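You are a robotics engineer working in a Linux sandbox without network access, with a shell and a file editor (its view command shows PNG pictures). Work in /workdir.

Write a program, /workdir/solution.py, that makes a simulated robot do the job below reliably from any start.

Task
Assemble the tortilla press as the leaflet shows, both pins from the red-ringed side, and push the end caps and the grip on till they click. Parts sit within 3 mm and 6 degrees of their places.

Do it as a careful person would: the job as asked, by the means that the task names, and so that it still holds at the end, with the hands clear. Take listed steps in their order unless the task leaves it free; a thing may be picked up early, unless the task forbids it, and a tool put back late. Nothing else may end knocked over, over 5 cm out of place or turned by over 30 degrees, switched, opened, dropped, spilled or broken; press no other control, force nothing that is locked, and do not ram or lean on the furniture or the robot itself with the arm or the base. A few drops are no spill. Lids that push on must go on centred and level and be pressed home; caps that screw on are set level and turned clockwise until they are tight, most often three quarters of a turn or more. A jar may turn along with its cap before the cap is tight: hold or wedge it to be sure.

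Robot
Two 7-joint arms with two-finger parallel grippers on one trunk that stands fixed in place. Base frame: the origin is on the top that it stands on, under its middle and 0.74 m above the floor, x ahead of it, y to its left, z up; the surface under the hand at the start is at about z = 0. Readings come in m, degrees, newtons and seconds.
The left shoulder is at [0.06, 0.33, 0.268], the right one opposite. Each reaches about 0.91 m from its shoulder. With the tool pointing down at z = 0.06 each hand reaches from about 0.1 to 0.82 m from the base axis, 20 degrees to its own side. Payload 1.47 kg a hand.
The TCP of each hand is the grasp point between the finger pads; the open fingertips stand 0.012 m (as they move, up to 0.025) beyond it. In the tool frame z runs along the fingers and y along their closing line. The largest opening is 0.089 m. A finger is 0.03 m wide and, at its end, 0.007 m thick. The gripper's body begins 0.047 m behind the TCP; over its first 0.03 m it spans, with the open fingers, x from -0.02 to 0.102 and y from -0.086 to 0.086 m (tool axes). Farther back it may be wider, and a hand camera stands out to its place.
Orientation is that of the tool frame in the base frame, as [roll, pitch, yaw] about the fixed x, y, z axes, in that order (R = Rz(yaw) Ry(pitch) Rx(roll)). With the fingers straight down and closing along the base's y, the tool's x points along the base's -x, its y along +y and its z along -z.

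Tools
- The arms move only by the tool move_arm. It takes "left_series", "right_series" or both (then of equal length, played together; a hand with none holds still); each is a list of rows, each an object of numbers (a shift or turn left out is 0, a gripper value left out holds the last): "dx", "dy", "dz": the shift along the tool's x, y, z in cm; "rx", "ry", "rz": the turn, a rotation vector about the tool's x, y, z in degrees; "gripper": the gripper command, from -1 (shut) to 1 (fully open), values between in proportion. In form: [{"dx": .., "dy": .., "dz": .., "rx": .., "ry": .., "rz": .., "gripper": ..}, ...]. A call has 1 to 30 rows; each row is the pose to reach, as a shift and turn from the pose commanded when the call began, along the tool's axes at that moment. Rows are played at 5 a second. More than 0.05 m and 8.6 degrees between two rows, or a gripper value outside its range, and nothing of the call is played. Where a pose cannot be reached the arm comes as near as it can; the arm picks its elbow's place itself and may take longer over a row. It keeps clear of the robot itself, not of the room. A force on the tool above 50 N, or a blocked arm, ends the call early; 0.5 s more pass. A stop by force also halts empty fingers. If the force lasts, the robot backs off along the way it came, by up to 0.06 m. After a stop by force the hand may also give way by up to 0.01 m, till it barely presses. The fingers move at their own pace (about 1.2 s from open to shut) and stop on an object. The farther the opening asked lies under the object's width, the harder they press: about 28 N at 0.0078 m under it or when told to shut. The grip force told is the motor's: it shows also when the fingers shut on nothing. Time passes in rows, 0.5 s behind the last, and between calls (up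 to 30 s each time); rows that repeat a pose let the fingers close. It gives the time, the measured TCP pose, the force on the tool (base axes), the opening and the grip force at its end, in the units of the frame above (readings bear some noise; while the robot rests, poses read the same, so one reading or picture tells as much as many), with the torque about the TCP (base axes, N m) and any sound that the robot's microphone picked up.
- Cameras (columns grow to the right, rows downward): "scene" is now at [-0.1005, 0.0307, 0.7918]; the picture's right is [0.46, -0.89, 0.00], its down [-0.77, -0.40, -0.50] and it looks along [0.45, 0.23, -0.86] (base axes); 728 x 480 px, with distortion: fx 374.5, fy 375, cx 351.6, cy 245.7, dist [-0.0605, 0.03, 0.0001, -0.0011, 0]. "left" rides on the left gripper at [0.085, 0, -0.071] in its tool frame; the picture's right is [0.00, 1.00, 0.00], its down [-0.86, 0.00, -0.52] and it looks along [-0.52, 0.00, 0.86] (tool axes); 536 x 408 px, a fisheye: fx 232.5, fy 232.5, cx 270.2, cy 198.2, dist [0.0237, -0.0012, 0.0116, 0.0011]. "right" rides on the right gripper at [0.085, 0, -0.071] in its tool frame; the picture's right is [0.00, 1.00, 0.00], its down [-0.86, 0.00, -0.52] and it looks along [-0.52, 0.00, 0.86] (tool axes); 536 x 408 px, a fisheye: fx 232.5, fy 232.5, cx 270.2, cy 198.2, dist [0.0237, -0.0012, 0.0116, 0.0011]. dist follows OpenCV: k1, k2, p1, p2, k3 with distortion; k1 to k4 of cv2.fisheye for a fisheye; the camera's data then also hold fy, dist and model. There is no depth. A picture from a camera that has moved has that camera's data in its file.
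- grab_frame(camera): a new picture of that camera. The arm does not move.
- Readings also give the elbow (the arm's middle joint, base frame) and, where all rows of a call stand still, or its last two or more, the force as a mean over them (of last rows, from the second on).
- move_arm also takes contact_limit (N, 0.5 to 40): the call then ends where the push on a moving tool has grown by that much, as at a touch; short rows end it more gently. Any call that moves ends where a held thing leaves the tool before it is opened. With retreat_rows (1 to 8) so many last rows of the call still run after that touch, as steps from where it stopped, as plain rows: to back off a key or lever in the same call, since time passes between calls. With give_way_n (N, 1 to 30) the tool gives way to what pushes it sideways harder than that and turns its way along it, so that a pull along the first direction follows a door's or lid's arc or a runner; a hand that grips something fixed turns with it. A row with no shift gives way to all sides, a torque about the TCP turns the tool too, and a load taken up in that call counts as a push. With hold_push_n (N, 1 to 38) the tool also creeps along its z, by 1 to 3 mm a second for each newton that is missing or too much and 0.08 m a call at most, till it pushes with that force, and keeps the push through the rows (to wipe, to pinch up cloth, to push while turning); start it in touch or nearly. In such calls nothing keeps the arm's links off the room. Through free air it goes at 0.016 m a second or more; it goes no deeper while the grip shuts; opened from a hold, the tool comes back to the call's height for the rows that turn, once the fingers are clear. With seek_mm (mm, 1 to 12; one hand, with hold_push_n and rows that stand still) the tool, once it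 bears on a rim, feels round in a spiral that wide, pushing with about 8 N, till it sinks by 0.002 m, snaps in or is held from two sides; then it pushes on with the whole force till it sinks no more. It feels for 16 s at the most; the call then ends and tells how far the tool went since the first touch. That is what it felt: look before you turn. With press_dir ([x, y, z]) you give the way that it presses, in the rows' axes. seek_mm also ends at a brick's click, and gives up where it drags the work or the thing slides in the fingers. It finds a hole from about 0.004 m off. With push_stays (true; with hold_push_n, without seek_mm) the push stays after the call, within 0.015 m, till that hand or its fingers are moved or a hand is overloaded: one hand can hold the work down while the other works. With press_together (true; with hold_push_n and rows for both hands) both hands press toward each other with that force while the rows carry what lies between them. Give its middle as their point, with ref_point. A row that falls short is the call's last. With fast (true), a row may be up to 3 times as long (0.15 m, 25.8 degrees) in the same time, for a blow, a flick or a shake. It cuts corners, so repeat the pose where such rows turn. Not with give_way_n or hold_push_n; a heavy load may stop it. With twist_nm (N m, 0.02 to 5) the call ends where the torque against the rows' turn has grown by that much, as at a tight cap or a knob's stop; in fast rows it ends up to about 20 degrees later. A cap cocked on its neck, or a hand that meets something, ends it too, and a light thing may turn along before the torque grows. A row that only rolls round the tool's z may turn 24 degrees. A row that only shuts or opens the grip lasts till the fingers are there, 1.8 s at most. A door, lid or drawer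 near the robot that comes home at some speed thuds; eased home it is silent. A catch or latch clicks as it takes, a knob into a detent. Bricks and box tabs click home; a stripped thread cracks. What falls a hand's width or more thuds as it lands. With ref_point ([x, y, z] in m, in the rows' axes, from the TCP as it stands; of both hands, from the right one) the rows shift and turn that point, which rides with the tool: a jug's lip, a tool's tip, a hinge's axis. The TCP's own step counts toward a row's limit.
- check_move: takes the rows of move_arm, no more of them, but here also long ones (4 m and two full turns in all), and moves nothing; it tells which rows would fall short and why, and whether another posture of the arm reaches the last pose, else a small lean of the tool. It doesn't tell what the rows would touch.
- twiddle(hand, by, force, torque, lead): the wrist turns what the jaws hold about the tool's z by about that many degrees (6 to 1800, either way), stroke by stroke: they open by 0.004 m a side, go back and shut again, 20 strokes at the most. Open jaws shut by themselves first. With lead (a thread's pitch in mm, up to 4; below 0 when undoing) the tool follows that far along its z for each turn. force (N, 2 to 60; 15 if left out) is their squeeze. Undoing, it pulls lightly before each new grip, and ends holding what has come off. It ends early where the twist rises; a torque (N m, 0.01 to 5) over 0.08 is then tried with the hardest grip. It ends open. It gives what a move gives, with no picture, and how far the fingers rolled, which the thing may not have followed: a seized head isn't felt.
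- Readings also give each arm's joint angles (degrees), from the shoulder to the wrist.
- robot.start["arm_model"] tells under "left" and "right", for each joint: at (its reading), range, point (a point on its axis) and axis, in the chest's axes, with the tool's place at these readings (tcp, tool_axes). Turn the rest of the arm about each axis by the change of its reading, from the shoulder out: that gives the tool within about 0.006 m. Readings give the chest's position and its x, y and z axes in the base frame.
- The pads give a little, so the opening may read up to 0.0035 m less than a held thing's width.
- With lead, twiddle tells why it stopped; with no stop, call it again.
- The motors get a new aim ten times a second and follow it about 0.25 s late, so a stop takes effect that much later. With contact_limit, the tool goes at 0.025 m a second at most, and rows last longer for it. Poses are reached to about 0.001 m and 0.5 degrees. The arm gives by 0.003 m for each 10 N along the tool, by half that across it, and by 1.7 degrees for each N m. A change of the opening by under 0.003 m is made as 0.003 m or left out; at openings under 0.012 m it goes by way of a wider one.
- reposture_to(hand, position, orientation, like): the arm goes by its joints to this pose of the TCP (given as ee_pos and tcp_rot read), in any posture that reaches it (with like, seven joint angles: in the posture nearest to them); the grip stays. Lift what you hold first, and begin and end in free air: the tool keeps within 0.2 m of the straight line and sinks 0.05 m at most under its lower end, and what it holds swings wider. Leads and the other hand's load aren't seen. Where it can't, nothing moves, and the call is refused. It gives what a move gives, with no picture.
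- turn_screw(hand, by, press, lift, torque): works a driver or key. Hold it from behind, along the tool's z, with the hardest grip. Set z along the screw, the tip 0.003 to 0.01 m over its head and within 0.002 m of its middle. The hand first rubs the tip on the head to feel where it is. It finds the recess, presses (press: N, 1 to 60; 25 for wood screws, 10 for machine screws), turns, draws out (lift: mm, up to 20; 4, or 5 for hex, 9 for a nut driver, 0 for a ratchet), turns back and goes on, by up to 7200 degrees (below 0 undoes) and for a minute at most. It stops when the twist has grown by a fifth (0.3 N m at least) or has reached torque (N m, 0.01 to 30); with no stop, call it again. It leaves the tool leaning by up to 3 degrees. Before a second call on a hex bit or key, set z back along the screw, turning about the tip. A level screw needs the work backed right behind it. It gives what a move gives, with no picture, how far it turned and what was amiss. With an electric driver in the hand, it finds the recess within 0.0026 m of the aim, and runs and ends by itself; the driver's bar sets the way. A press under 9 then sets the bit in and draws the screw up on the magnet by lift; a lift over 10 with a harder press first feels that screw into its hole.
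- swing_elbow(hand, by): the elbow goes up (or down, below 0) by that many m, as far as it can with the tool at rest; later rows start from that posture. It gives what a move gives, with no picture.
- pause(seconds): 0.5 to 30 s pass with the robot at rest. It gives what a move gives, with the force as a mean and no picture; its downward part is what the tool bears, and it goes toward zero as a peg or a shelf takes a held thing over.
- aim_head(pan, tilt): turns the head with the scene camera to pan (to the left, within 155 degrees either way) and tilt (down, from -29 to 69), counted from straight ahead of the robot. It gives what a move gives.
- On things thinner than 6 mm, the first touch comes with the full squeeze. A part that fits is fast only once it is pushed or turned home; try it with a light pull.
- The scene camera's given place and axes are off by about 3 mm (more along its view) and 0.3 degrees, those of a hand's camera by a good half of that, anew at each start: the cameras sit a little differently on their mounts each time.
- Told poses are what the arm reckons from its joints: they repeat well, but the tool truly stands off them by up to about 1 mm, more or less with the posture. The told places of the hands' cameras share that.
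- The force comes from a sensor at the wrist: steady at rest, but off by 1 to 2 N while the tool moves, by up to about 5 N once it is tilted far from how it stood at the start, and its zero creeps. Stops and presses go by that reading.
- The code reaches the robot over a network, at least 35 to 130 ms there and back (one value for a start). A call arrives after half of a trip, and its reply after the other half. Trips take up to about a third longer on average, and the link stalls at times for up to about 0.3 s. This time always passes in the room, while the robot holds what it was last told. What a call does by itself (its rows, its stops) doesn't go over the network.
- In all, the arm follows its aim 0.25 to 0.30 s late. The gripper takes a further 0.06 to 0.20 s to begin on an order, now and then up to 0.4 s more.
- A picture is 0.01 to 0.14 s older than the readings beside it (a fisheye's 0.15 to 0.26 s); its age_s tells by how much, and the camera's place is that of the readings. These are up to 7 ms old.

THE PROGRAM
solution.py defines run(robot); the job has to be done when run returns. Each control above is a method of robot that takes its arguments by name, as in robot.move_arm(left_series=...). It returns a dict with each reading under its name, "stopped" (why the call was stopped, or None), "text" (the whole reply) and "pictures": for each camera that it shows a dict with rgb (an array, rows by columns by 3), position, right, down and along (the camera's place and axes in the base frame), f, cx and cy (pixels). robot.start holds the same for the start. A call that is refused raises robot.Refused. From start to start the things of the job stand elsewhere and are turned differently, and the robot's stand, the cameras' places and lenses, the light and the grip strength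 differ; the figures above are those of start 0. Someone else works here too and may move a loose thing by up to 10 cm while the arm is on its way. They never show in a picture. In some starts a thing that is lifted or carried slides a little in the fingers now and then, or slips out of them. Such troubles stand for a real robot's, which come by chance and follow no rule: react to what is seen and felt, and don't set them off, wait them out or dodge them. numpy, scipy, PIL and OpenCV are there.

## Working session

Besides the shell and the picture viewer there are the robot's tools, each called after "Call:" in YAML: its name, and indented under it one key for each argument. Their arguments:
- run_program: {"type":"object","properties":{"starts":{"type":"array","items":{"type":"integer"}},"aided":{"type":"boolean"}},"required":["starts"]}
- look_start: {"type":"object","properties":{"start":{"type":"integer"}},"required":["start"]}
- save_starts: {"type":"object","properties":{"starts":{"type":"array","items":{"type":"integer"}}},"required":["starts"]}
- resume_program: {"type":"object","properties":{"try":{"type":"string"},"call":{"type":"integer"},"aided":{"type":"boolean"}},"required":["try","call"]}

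Start 0 reads:
time_s: 0.0
left_ee_pos: [0.3312, 0.4973, 0.3604]
left_tcp_rot: [-180.0, 0.1, 180.0]
left_wrist_force: [0.0, 0.0, 0.0]
left_ft_torque: [0.0, 0.0, 0.0]
left_opening: 0.0887
left_grasp_force: 0.0
left_joint angles: [-53.9, -32.1, 15.7, 123.3, 8.4, 87.8, 139.1]
left_elbow: [0.0049, 0.23, 0.5429]
right_ee_pos: [0.3899, 0.0366, 0.3205]
right_tcp_rot: [-180.0, 0.0, -180.0]
right_wrist_force: [0.0, 0.0, 0.0]
right_ft_torque: [0.0, 0.0, 0.0]
right_opening: 0.0887
right_grasp_force: 0.1
right_joint angles: [45.0, 2.7, 3.0, 98.6, -0.1, 78.8, -131.9]
right_elbow: [0.1049, -0.2811, 0.558]
chest position: [0.0002, 0.0001, 0.268]
chest axes: [[1.0, 0.0, 0.0], [0.0, 1.0, 0.0], [0.0, 0.0, 1.0]]
head pan, tilt: [27.3, 59.7]
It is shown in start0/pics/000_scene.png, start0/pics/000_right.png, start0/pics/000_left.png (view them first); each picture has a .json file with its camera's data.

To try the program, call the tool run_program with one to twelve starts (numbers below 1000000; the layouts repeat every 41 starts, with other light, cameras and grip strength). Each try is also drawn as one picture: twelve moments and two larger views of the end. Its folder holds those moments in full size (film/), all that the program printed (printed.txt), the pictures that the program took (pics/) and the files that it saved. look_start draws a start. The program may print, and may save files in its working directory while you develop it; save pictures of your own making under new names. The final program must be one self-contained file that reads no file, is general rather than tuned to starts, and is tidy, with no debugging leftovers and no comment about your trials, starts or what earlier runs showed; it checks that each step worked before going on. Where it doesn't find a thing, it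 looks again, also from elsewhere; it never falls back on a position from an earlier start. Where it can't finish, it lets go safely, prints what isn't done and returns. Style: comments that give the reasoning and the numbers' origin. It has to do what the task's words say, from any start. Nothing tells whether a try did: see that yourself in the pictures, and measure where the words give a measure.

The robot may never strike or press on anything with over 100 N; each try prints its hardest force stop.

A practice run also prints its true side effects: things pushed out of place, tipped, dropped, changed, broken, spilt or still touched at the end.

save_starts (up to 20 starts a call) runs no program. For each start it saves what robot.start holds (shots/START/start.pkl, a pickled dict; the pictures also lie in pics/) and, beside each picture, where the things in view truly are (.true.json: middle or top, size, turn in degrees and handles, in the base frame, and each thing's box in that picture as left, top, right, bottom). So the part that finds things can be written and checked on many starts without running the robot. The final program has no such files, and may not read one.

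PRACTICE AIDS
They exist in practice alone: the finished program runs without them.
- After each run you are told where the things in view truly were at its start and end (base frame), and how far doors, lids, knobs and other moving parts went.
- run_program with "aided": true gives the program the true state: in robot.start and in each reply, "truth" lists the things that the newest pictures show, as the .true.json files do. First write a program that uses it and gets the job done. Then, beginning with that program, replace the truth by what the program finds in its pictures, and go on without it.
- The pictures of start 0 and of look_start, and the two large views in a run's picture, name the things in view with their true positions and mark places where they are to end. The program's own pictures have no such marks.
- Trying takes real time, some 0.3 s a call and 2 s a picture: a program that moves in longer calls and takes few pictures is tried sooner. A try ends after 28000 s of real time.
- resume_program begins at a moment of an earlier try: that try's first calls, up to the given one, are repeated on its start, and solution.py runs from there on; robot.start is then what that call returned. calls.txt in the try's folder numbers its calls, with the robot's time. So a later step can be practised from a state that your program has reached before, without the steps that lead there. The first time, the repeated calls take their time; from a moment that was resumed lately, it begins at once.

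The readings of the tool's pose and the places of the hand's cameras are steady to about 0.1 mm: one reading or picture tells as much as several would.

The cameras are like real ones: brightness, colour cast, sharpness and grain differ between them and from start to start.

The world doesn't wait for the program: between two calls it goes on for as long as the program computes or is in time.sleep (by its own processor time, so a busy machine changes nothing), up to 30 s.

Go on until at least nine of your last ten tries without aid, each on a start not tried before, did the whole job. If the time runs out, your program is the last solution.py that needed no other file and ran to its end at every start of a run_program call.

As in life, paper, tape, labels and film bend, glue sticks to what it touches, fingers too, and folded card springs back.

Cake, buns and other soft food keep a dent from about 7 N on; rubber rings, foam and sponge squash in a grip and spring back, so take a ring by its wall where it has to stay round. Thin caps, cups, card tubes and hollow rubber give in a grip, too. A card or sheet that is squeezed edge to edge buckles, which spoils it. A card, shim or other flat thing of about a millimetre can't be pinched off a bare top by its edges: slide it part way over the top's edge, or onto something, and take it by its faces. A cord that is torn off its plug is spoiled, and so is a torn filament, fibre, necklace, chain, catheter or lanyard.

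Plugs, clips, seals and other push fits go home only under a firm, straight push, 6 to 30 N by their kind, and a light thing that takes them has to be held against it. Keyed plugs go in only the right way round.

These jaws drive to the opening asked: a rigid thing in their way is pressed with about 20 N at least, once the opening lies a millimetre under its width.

```bash
cd /workdir; ls -laR . | head -50; cat start0/pics/*.json; nproc; free -g; python3 -c "import numpy, scipy, cv2, PIL; print(numpy.__version__, scipy.__version__, cv2.__version__, PIL.__version__)"
```

```text
.:
total 16
drwxr-xr-x  4 agent agent 4096 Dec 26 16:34 .
drwxr-xr-x 22 root  root  4096 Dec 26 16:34 ..
drwxr-xr-x  2 agent agent 4096 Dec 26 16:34 pics
drwxr-xr-x  3 agent agent 4096 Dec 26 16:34 start0

./pics:
total 8
drwxr-xr-x 2 agent agent 4096 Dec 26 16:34 .
drwxr-xr-x 4 agent agent 4096 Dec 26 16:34 ..

./start0:
total 12
drwxr-xr-x 3 agent agent 4096 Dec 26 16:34 .
drwxr-xr-x 4 agent agent 4096 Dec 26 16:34 ..
drwxr-xr-x 2 agent agent 4096 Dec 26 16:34 pics

./start0/pics:
total 1028
drwxr-xr-x 2 agent agent   4096 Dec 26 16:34 .
drwxr-xr-x 3 agent agent   4096 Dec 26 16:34 ..
-rw-r--r-- 1 agent agent    270 Jan  1  1970 000_left.json
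-rw-r--r-- 1 agent agent 268467 Jan  1  1970 000_left.png
-rw-r--r-- 1 agent agent    272 Jan  1  1970 000_right.json
-rw-r--r-- 1 agent agent 296691 Jan  1  1970 000_right.png
-rw-r--r-- 1 agent agent    276 Jan  1  1970 000_scene.json
-rw-r--r-- 1 agent agent 459872 Jan  1  1970 000_scene.png
{"position": [0.2467, 0.4967, 0.4304], "right": [0.0009, 1.0, -0.0], "down": [0.8549, -0.0007, 0.5188], "along": [0.5188, -0.0006, -0.8549], "f": 232.5, "cx": 270.2, "cy": 198.2, "fy": 232.5, "dist": [0.0237, -0.0012, 0.0116, 0.0011], "model": "fisheye", "age_s": 0.204}{"position": [0.3048, 0.0364, 0.3908], "right": [0.0008, 1.0, 0.0001], "down": [0.8559, -0.0007, 0.5173], "along": [0.5173, -0.0003, -0.8559], "f": 232.5, "cx": 270.2, "cy": 198.2, "fy": 232.5, "dist": [0.0237, -0.0012, 0.0116, 0.0011], "model": "fisheye", "age_s": 0.229}{"position": [-0.1005, 0.0307, 0.7918], "right": [0.4588, -0.8885, 0.0], "down": [-0.7675, -0.3963, -0.5038], "along": [0.4477, 0.2312, -0.8638], "f": 374.5, "cx": 351.6, "cy": 245.7, "fy": 375.0, "dist": [-0.0605, 0.03, 0.0001, -0.0011, 0], "model": "radial", "age_s": 0.052}2
               total        used        free      shared  buff/cache   available
Mem:               3           0           3           0           0           3
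Swap:              0           0           0
2.3.5 1.16.1 4.12.0 12.3.0
```

View /workdir/start0/pics/000_scene.png

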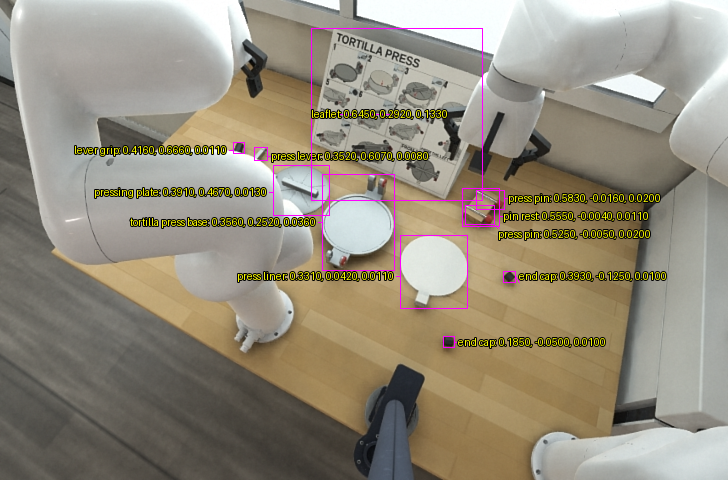

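View /workdir/start0/pics/000_right.png

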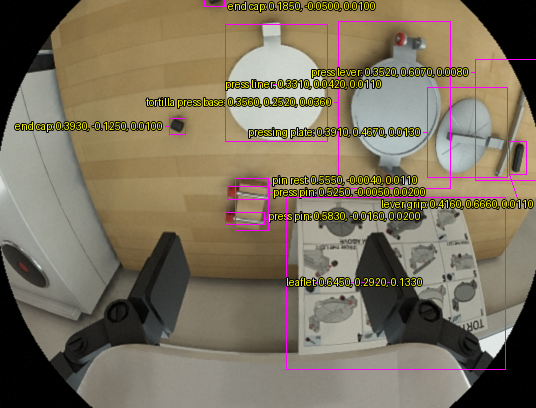

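View /workdir/start0/pics/000_left.png

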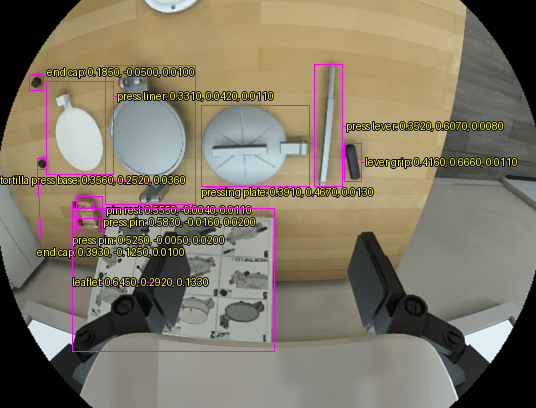

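Call:
save_starts:
  starts: [0,1,2,3,4,5,6,7,8,9,10,11,12,13,14,15,16,17,18,19]

```text
shots/0: start.pkl, pics/000_scene.true.json, pics/000_right.true.json, pics/000_left.true.json
shots/1: start.pkl, pics/000_scene.true.json, pics/000_right.true.json, pics/000_left.true.json
shots/2: start.pkl, pics/000_scene.true.json, pics/000_right.true.json, pics/000_left.true.json
shots/3: start.pkl, pics/000_scene.true.json, pics/000_right.true.json, pics/000_left.true.json
shots/4: start.pkl, pics/000_scene.true.json, pics/000_right.true.json, pics/000_left.true.json
shots/5: start.pkl, pics/000_scene.true.json, pics/000_right.true.json, pics/000_left.true.json
shots/6: start.pkl, pics/000_scene.true.json, pics/000_right.true.json, pics/000_left.true.json
shots/7: start.pkl, pics/000_scene.true.json, pics/000_right.true.json, pics/000_left.true.json
shots/8: start.pkl, pics/000_scene.true.json, pics/000_right.true.json, pics/000_left.true.json
shots/9: start.pkl, pics/000_scene.true.json, pics/000_right.true.json, pics/000_left.true.json
shots/10: start.pkl, pics/000_scene.true.json, pics/000_right.true.json, pics/000_left.true.json
shots/11: start.pkl, pics/000_scene.true.json, pics/000_right.true.json, pics/000_left.true.json
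shots/12: start.pkl, pics/000_scene.true.json, pics/000_right.true.json, pics/000_left.true.json
shots/13: start.pkl, pics/000_scene.true.json, pics/000_right.true.json, pics/000_left.true.json
shots/14: start.pkl, pics/000_scene.true.json, pics/000_right.true.json, pics/000_left.true.json
shots/15: start.pkl, pics/000_scene.true.json, pics/000_right.true.json, pics/000_left.true.json
shots/16: start.pkl, pics/000_scene.true.json, pics/000_right.true.json, pics/000_left.true.json
shots/17: start.pkl, pics/000_scene.true.json, pics/000_right.true.json, pics/000_left.true.json
shots/18: start.pkl, pics/000_scene.true.json, pics/000_right.true.json, pics/000_left.true.json
shots/19: start.pkl, pics/000_scene.true.json, pics/000_right.true.json, pics/000_left.true.json
```

Call:
look_start:
  start: 1

```text
time_s: 0.0
left_ee_pos: [0.4611, 0.0431, 0.2577]
left_tcp_rot: [-180.0, 0.0, -180.0]
left_wrist_force: [0.0, 0.0, 0.0]
left_ft_torque: [0.0, 0.0, 0.0]
left_opening: 0.0887
left_grasp_force: 0.1
left_joint angles: [26.9, 3.5, 8.9, 108.0, -0.6, 68.6, -143.9]
left_elbow: [0.1181, 0.291, 0.5571]
right_ee_pos: [0.4702, -0.4664, 0.2872]
right_tcp_rot: [-180.0, 0.0, -180.0]
right_wrist_force: [0.0, 0.0, 0.0]
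right_ft_torque: [0.0, 0.0, 0.0]
right_opening: 0.0887
right_grasp_force: 0.1
right_joint angles: [-66.7, -12.8, 44.1, 116.6, 9.2, 72.8, 153.8]
right_elbow: [0.0819, -0.2901, 0.5618]
chest position: [-0.0001, -0.0, 0.268]
chest axes: [[1.0, -0.0002, 0.0], [0.0002, 1.0, 0.0], [0.0, 0.0, 1.0]]
head pan, tilt: [-3.2, 62.8]
pictures: runs/002_start1/pics/000_scene.png, runs/002_start1/pics/000_right.png, runs/002_start1/pics/000_left.png
```

```bash
cd /workdir; ls -R shots/0; cat shots/0/pics/000_scene.true.json; echo; python3 -c "
import pickle
s=pickle.load(open('shots/0/start.pkl','rb'))
for k,v in s.items():
    if k=='pictures':
        for c,p in v.items():
            print(c,{a:(b if a!='rgb' else b.shape) for a,b in p.items()})
    else: print(k,':',v)
"
```

```text
shots/0:
pics
start.pkl

shots/0/pics:
000_left.json
000_left.png
000_left.true.json
000_right.json
000_right.png
000_right.true.json
000_scene.json
000_scene.png
000_scene.true.json
{"time_s": 0.0, "things": [{"name": "tortilla press base", "centre": [0.356, 0.252, 0.036], "size": [0.176, 0.251, 0.072], "yaw": -88.0, "tilt": 0, "foot_top_z": [0.0, 0.072], "box": [322, 174, 394, 270]}, {"name": "press liner", "centre": [0.331, 0.042, 0.011], "size": [0.192, 0.159, 0.022], "yaw": -176.0, "tilt": 0, "foot_top_z": [0.0, 0.022], "box": [400, 235, 467, 308]}, {"name": "pressing plate", "centre": [0.391, 0.467, 0.013], "size": [0.168, 0.208, 0.026], "yaw": -179.0, "tilt": 0, "foot_top_z": [0.0, 0.026], "box": [273, 165, 329, 215]}, {"name": "press lever", "centre": [0.352, 0.607, 0.008], "size": [0.012, 0.016, 0.242], "yaw": -90.0, "tilt": 90, "foot_top_z": [0.0, 0.016], "box": [254, 147, 267, 160]}, {"name": "press pin", "centre": [0.525, -0.005, 0.02], "size": [0.02, 0.02, 0.077], "yaw": -11.0, "tilt": 90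, "foot_top_z": [0.008, 0.032], "box": [465, 205, 494, 224]}, {"name": "press pin", "centre": [0.583, -0.016, 0.02], "size": [0.02, 0.02, 0.077], "yaw": 169.0, "tilt": 90, "foot_top_z": [0.008, 0.032], "box": [476, 190, 504, 209]}, {"name": "lever grip", "centre": [0.416, 0.666, 0.011], "size": [0.023, 0.023, 0.075], "yaw": -70.0, "tilt": 89, "foot_top_z": [-0.001, 0.023], "box": [233, 142, 244, 153]}, {"name": "end cap", "centre": [0.393, -0.125, 0.01], "size": [0.021, 0.021, 0.018], "yaw": -118.0, "tilt": 87, "foot_top_z": [-0.001, 0.021], "box": [503, 271, 515, 282]}, {"name": "end cap", "centre": [0.185, -0.05, 0.01], "size": [0.021, 0.021, 0.018], "yaw": -69.0, "tilt": 87, "foot_top_z": [-0.001, 0.021], "box": [443, 336, 454, 347]}, {"name": "pin rest", "centre": [0.555, -0.004, 0.011], "size": [0.05, 0.1, 0.022], "yaw": -101.0, "tilt": 0, "foot_top_z": [0.0, 0.022], "box": [462, 188, 499, 226]}, {"name": "leaflet", "centre": [0.645, 0.292, 0.133], "size": [0.42, 0.193, 0.265], "yaw": -92.0, "tilt": 0, "foot_top_z": [0.0, 0.265], "box": [311, 28, 482, 200]}]}
stopped : None
text : time_s: 0.0
left_ee_pos: [0.3312, 0.4973, 0.3604]
left_tcp_rot: [-180.0, 0.1, 180.0]
left_wrist_force: [0.0, 0.0, 0.0]
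left_ft_torque: [0.0, 0.0, 0.0]
left_opening: 0.0887
left_grasp_force: 0.0
left_joint angles: [-53.9, -32.1, 15.7, 123.3, 8.4, 87.8, 139.1]
left_elbow: [0.0049, 0.23, 0.5429]
right_ee_pos: [0.3899, 0.0366, 0.3205]
right_tcp_rot: [-180.0, 0.0, -180.0]
right_wrist_force: [0.0, 0.0, 0.0]
right_ft_torque: [0.0, 0.0, 0.0]
right_opening: 0.0887
right_grasp_force: 0.1
right_joint angles: [45.0, 2.7, 3.0, 98.6, -0.1, 78.8, -131.9]
right_elbow: [0.1049, -0.2811, 0.558]
chest position: [0.0002, 0.0001, 0.268]
chest axes: [[1.0, 0.0, 0.0], [0.0, 1.0, 0.0], [0.0, 0.0, 1.0]]
head pan, tilt: [27.3, 59.7]
time_s : 0.0
left_ee_pos : [0.3312, 0.4973, 0.3604]
left_tcp_rot : [-180.0, 0.1, 180.0]
left_wrist_force : [0.0, 0.0, 0.0]
left_ft_torque : [0.0, 0.0, 0.0]
left_opening : 0.0887
left_grasp_force : 0.0
left_joint angles : [-53.9, -32.1, 15.7, 123.3, 8.4, 87.8, 139.1]
left_elbow : [0.0049, 0.23, 0.5429]
right_ee_pos : [0.3899, 0.0366, 0.3205]
right_tcp_rot : [-180.0, 0.0, -180.0]
right_wrist_force : [0.0, 0.0, 0.0]
right_ft_torque : [0.0, 0.0, 0.0]
right_opening : 0.0887
right_grasp_force : 0.1
right_joint angles : [45.0, 2.7, 3.0, 98.6, -0.1, 78.8, -131.9]
right_elbow : [0.1049, -0.2811, 0.558]
chest position : [0.0002, 0.0001, 0.268]
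chest axes : [[1.0, 0.0, 0.0], [0.0, 1.0, 0.0], [0.0, 0.0, 1.0]]
head pan, tilt : [27.3, 59.7]
scene {'position': array([-0.1005,  0.0307,  0.7918]), 'right': array([ 0.4588, -0.8885,  0.    ]), 'down': array([-0.7675, -0.3963, -0.5038]), 'along': array([ 0.4477,  0.2312, -0.8638]), 'f': 374.5, 'cx': 351.6, 'cy': 245.7, 'fy': 375.0, 'dist': array([-0.0605,  0.03  ,  0.0001, -0.0011,  0.    ]), 'model': 'radial', 'age_s': 0.052, 'rgb': (480, 728, 3)}
right {'position': array([0.3048, 0.0364, 0.3908]), 'right': array([8.e-04, 1.e+00, 1.e-04]), 'down': array([ 8.559e-01, -7.000e-04,  5.173e-01]), 'along': array([ 5.173e-01, -3.000e-04, -8.559e-01]), 'f': 232.5, 'cx': 270.2, 'cy': 198.2, 'fy': 232.5, 'dist': array([ 0.0237, -0.0012,  0.0116,  0.0011]), 'model': 'fisheye', 'age_s': 0.229, 'rgb': (408, 536, 3)}
left {'position': array([0.2467, 0.4967, 0.4304]), 'right': array([ 9.e-04,  1.e+00, -0.e+00]), 'down': array([ 8.549e-01, -7.000e-04,  5.188e-01]), 'along': array([ 5.188e-01, -6.000e-04, -8.549e-01]), 'f': 232.5, 'cx': 270.2, 'cy': 198.2, 'fy': 232.5, 'dist': array([ 0.0237, -0.0012,  0.0116,  0.0011]), 'model': 'fisheye', 'age_s': 0.204, 'rgb': (408, 536, 3)}
arm_model : {'left': {'at': [-53.94, -32.11, 15.72, 123.25, 8.37, 87.84, 139.15], 'range': [[-175.0, 175.0], [-116.0, 118.0], [-175.0, 175.0], [-3.0, 181.0], [-175.0, 175.0], [-95.0, 178.0], [-175.0, 175.0]], 'point': [[0.06, 0.33, 0.0], [0.06, 0.33, 0.0], [-0.0317, 0.2041, 0.2482], [0.005, 0.2303, 0.2751], [0.2734, 0.4476, 0.3392], [0.2734, 0.4476, 0.3392], [0.3311, 0.4972, 0.2423]], 'axis': [[0.0, 0.0, -1.0], [-0.8084, 0.5886, 0.0], [0.3128, 0.4297, -0.8471], [-0.6431, 0.7521, 0.144], [-0.756, -0.6535, 0.0366], [-0.654, 0.7565, -0.0015], [-0.0018, 0.0004, 1.0]], 'slides': [False, False, False, False, False, False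, False], 'tcp': [0.3313, 0.4972, 0.0925], 'tool_axes': [[-1.0, 0.0002, -0.0018], [0.0002, 1.0, -0.0004], [0.0018, -0.0004, -1.0]]}, 'right': {'at': [45.05, 2.7, 3.04, 98.56, -0.13, 78.75, -131.89], 'range': [[-175.0, 175.0], [-116.0, 118.0], [-175.0, 175.0], [-3.0, 181.0], [-175.0, 175.0], [-95.0, 178.0], [-175.0, 175.0]], 'point': [[0.06, -0.33, 0.0], [0.06, -0.33, 0.0], [0.0697, -0.3202, 0.2927], [0.1048, -0.2812, 0.2902], [0.3393, -0.02, 0.2994], [0.3393, -0.02, 0.2994], [0.39, 0.0366, 0.2024]], 'axis': [[0.0, 0.0, 1.0], [-0.7077, 0.7065, 0.0], [0.0333, 0.0333, 0.9989], [-0.7442, 0.668, 0.0025], [0.6548, 0.7302, -0.1951], [-0.7445, 0.6676, 0.0002], [-0.0003, 0.0, -1.0]], 'slides': [False, False, False, False, False, False, False], 'tcp': [0.3899, 0.0366, 0.0526], 'tool_axes': [[-1.0, -0.0001, 0.0003], [-0.0001, 1.0, 0.0], [-0.0003, 0.0, -1.0]]}}
```

View /workdir/runs/002_start1/pics/000_scene.png

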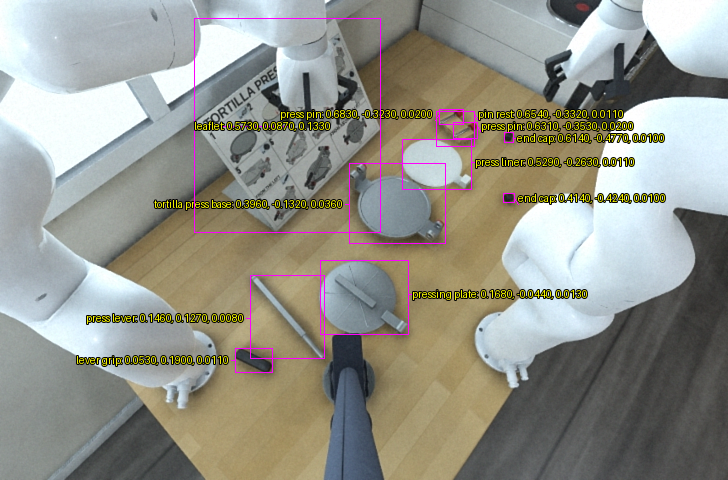

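Call:
save_starts:
  starts: [20,21,22,23,24,25,26,27,28,29,30,31,32,33,34,35,36,37,38,39]

```text
shots/20: start.pkl, pics/000_scene.true.json, pics/000_right.true.json, pics/000_left.true.json
shots/21: start.pkl, pics/000_scene.true.json, pics/000_right.true.json, pics/000_left.true.json
shots/22: start.pkl, pics/000_scene.true.json, pics/000_right.true.json, pics/000_left.true.json
shots/23: start.pkl, pics/000_scene.true.json, pics/000_right.true.json, pics/000_left.true.json
shots/24: start.pkl, pics/000_scene.true.json, pics/000_right.true.json, pics/000_left.true.json
shots/25: start.pkl, pics/000_scene.true.json, pics/000_right.true.json, pics/000_left.true.json
shots/26: start.pkl, pics/000_scene.true.json, pics/000_right.true.json, pics/000_left.true.json
shots/27: start.pkl, pics/000_scene.true.json, pics/000_right.true.json, pics/000_left.true.json
shots/28: start.pkl, pics/000_scene.true.json, pics/000_right.true.json, pics/000_left.true.json
shots/29: start.pkl, pics/000_scene.true.json, pics/000_right.true.json, pics/000_left.true.json
shots/30: start.pkl, pics/000_scene.true.json, pics/000_right.true.json, pics/000_left.true.json
shots/31: start.pkl, pics/000_scene.true.json, pics/000_right.true.json, pics/000_left.true.json
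shots/32: start.pkl, pics/000_scene.true.json, pics/000_right.true.json, pics/000_left.true.json
shots/33: start.pkl, pics/000_scene.true.json, pics/000_right.true.json, pics/000_left.true.json
shots/34: start.pkl, pics/000_scene.true.json, pics/000_right.true.json, pics/000_left.true.json
shots/35: start.pkl, pics/000_scene.true.json, pics/000_right.true.json, pics/000_left.true.json
shots/36: start.pkl, pics/000_scene.true.json, pics/000_right.true.json, pics/000_left.true.json
shots/37: start.pkl, pics/000_scene.true.json, pics/000_right.true.json, pics/000_left.true.json
shots/38: start.pkl, pics/000_scene.true.json, pics/000_right.true.json, pics/000_left.true.json
shots/39: start.pkl, pics/000_scene.true.json, pics/000_right.true.json, pics/000_left.true.json
```

Call:
save_starts:
  starts: [40,41,42,82]

```text
shots/40: start.pkl, pics/000_scene.true.json, pics/000_right.true.json, pics/000_left.true.json
shots/41: start.pkl, pics/000_scene.true.json, pics/000_right.true.json, pics/000_left.true.json
shots/42: start.pkl, pics/000_scene.true.json, pics/000_right.true.json, pics/000_left.true.json
shots/82: start.pkl, pics/000_scene.true.json, pics/000_right.true.json, pics/000_left.true.json
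```

```bash
cd /workdir; mkdir -p tools; cat > tools/layouts.py <<'E'
import json,pickle,glob,numpy as np
for s in list(range(43))+[82]:
    T={}
    for c in ['scene','left','right']:
        for t in json.load(open(f'shots/{s}/pics/000_{c}.true.json'))['things']:
            T[(t['name'],tuple(t['centre']))]=t
    st=pickle.load(open(f'shots/{s}/start.pkl','rb'))
    print('==',s,st['left_ee_pos'],st['right_ee_pos'],st['head pan, tilt'], st['chest position'], st['pictures']['scene']['position'], st['arm_model']['left']['point'][0])
    for k,t in sorted(T.items()):
        print('   ',t['name'],t['centre'],t['size'],t['yaw'],t['tilt'])
E
python3 tools/layouts.py > layouts.txt; head -75 layouts.txt; grep == layouts.txt
```

```text
== 0 [0.3312, 0.4973, 0.3604] [0.3899, 0.0366, 0.3205] [27.3, 59.7] [0.0002, 0.0001, 0.268] [-0.1005  0.0307  0.7918] [0.06, 0.33, 0.0]
    end cap [0.185, -0.05, 0.01] [0.021, 0.021, 0.018] -69.0 87
    end cap [0.393, -0.125, 0.01] [0.021, 0.021, 0.018] -118.0 87
    leaflet [0.645, 0.292, 0.133] [0.42, 0.193, 0.265] -92.0 0
    lever grip [0.416, 0.666, 0.011] [0.023, 0.023, 0.075] -70.0 89
    pin rest [0.555, -0.004, 0.011] [0.05, 0.1, 0.022] -101.0 0
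    press lever [0.352, 0.607, 0.008] [0.012, 0.016, 0.242] -90.0 90
    press liner [0.331, 0.042, 0.011] [0.192, 0.159, 0.022] -176.0 0
    press pin [0.525, -0.005, 0.02] [0.02, 0.02, 0.077] -11.0 90
    press pin [0.583, -0.016, 0.02] [0.02, 0.02, 0.077] 169.0 90
    pressing plate [0.391, 0.467, 0.013] [0.168, 0.208, 0.026] -179.0 0
    tortilla press base [0.356, 0.252, 0.036] [0.176, 0.251, 0.072] -88.0 0
== 1 [0.4611, 0.0431, 0.2577] [0.4702, -0.4664, 0.2872] [-3.2, 62.8] [-0.0001, -0.0, 0.268] [-0.0967 -0.0034  0.7884] [0.06, 0.33, 0.0]
    end cap [0.414, -0.424, 0.01] [0.021, 0.021, 0.018] -79.0 87
    end cap [0.614, -0.477, 0.01] [0.021, 0.021, 0.018] -32.0 87
    leaflet [0.573, 0.087, 0.133] [0.42, 0.193, 0.265] -42.0 0
    lever grip [0.053, 0.19, 0.011] [0.023, 0.023, 0.075] -27.0 89
    pin rest [0.654, -0.332, 0.011] [0.05, 0.1, 0.022] -60.0 0
    press lever [0.146, 0.127, 0.008] [0.012, 0.016, 0.242] -50.0 90
    press liner [0.529, -0.263, 0.011] [0.192, 0.159, 0.022] -135.0 0
    press pin [0.631, -0.353, 0.02] [0.02, 0.02, 0.077] 30.0 90
    press pin [0.683, -0.323, 0.02] [0.02, 0.02, 0.077] -150.0 90
    pressing plate [0.168, -0.044, 0.013] [0.168, 0.208, 0.026] -42.0 0
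    tortilla press base [0.396, -0.132, 0.036] [0.176, 0.251, 0.072] -43.0 0
== 2 [0.4621, -0.0271, 0.3385] [0.4702, -0.4568, 0.3154] [-9.3, 58.7] [-0.0001, 0.0001, 0.268] [-0.0927 -0.011   0.7932] [0.06, 0.33, 0.0]
    end cap [0.205, -0.358, 0.01] [0.021, 0.021, 0.018] -59.0 87
    end cap [0.221, -0.502, 0.01] [0.021, 0.021, 0.018] -80.0 87
    leaflet [0.664, -0.151, 0.133] [0.42, 0.193, 0.265] -91.0 0
    lever grip [0.322, 0.216, 0.011] [0.023, 0.023, 0.075] -75.0 89
    pin rest [0.453, -0.516, 0.011] [0.05, 0.1, 0.022] -124.0 0
    press lever [0.506, 0.208, 0.008] [0.012, 0.016, 0.242] -92.0 90
    press liner [0.369, -0.363, 0.011] [0.192, 0.159, 0.022] 177.0 0
    press pin [0.425, -0.505, 0.02] [0.02, 0.02, 0.077] -34.0 90
    press pin [0.473, -0.538, 0.02] [0.02, 0.02, 0.077] 146.0 90
    pressing plate [0.434, 0.072, 0.013] [0.168, 0.208, 0.026] -98.0 0
    tortilla press base [0.376, -0.168, 0.036] [0.176, 0.251, 0.072] -89.0 0
== 3 [0.3894, -0.0373, 0.3373] [0.0679, -0.7306, 0.2596] [-28.3, 63.5] [-0.0001, -0.0001, 0.2682] [-0.105  -0.0297  0.7876] [0.06, 0.33, 0.0]
    end cap [0.112, -0.623, 0.01] [0.021, 0.021, 0.018] -107.0 87
    end cap [0.171, -0.605, 0.01] [0.021, 0.021, 0.018] -88.0 87
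    leaflet [0.566, -0.113, 0.133] [0.42, 0.193, 0.265] -90.0 0
    lever grip [0.387, 0.162, 0.011] [0.023, 0.023, 0.075] -98.0 89
    pin rest [0.349, -0.61, 0.011] [0.05, 0.1, 0.022] -78.0 0
    press lever [0.244, 0.103, 0.008] [0.012, 0.016, 0.242] -82.0 90
    press liner [0.306, -0.454, 0.011] [0.192, 0.159, 0.022] 180.0 0
    press pin [0.321, -0.622, 0.02] [0.02, 0.02, 0.077] 12.0 90
    press pin [0.379, -0.61, 0.02] [0.02, 0.02, 0.077] -168.0 90
    pressing plate [0.245, -0.045, 0.013] [0.168, 0.208, 0.026] 78.0 0
== 0 [0.3312, 0.4973, 0.3604] [0.3899, 0.0366, 0.3205] [27.3, 59.7] [0.0002, 0.0001, 0.268] [-0.1005  0.0307  0.7918] [0.06, 0.33, 0.0]
== 1 [0.4611, 0.0431, 0.2577] [0.4702, -0.4664, 0.2872] [-3.2, 62.8] [-0.0001, -0.0, 0.268] [-0.0967 -0.0034  0.7884] [0.06, 0.33, 0.0]
== 2 [0.4621, -0.0271, 0.3385] [0.4702, -0.4568, 0.3154] [-9.3, 58.7] [-0.0001, 0.0001, 0.268] [-0.0927 -0.011   0.7932] [0.06, 0.33, 0.0]
== 3 [0.3894, -0.0373, 0.3373] [0.0679, -0.7306, 0.2596] [-28.3, 63.5] [-0.0001, -0.0001, 0.2682] [-0.105  -0.0297  0.7876] [0.06, 0.33, 0.0]Traceback (most recent call last):
  File "/workdir/tools/layouts.py", line 10, in <module>
    print('   ',t['name'],t['centre'],t['size'],t['yaw'],t['tilt'])
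                                      ~^^^^^^^^
KeyError: 'size'
```

```bash
cd /workdir; python3 -c "
from PIL import Image
for k in range(3):
    W=Image.new('RGB',(728*3,480*3))
    for i in range(9):
        W.paste(Image.open(f'shots/{k*9+i}/pics/000_scene.png'),((i%3)*728,(i//3)*480))
    W.save(f'/tmp/m{k}.png')
"
```

```text
(no output)
```

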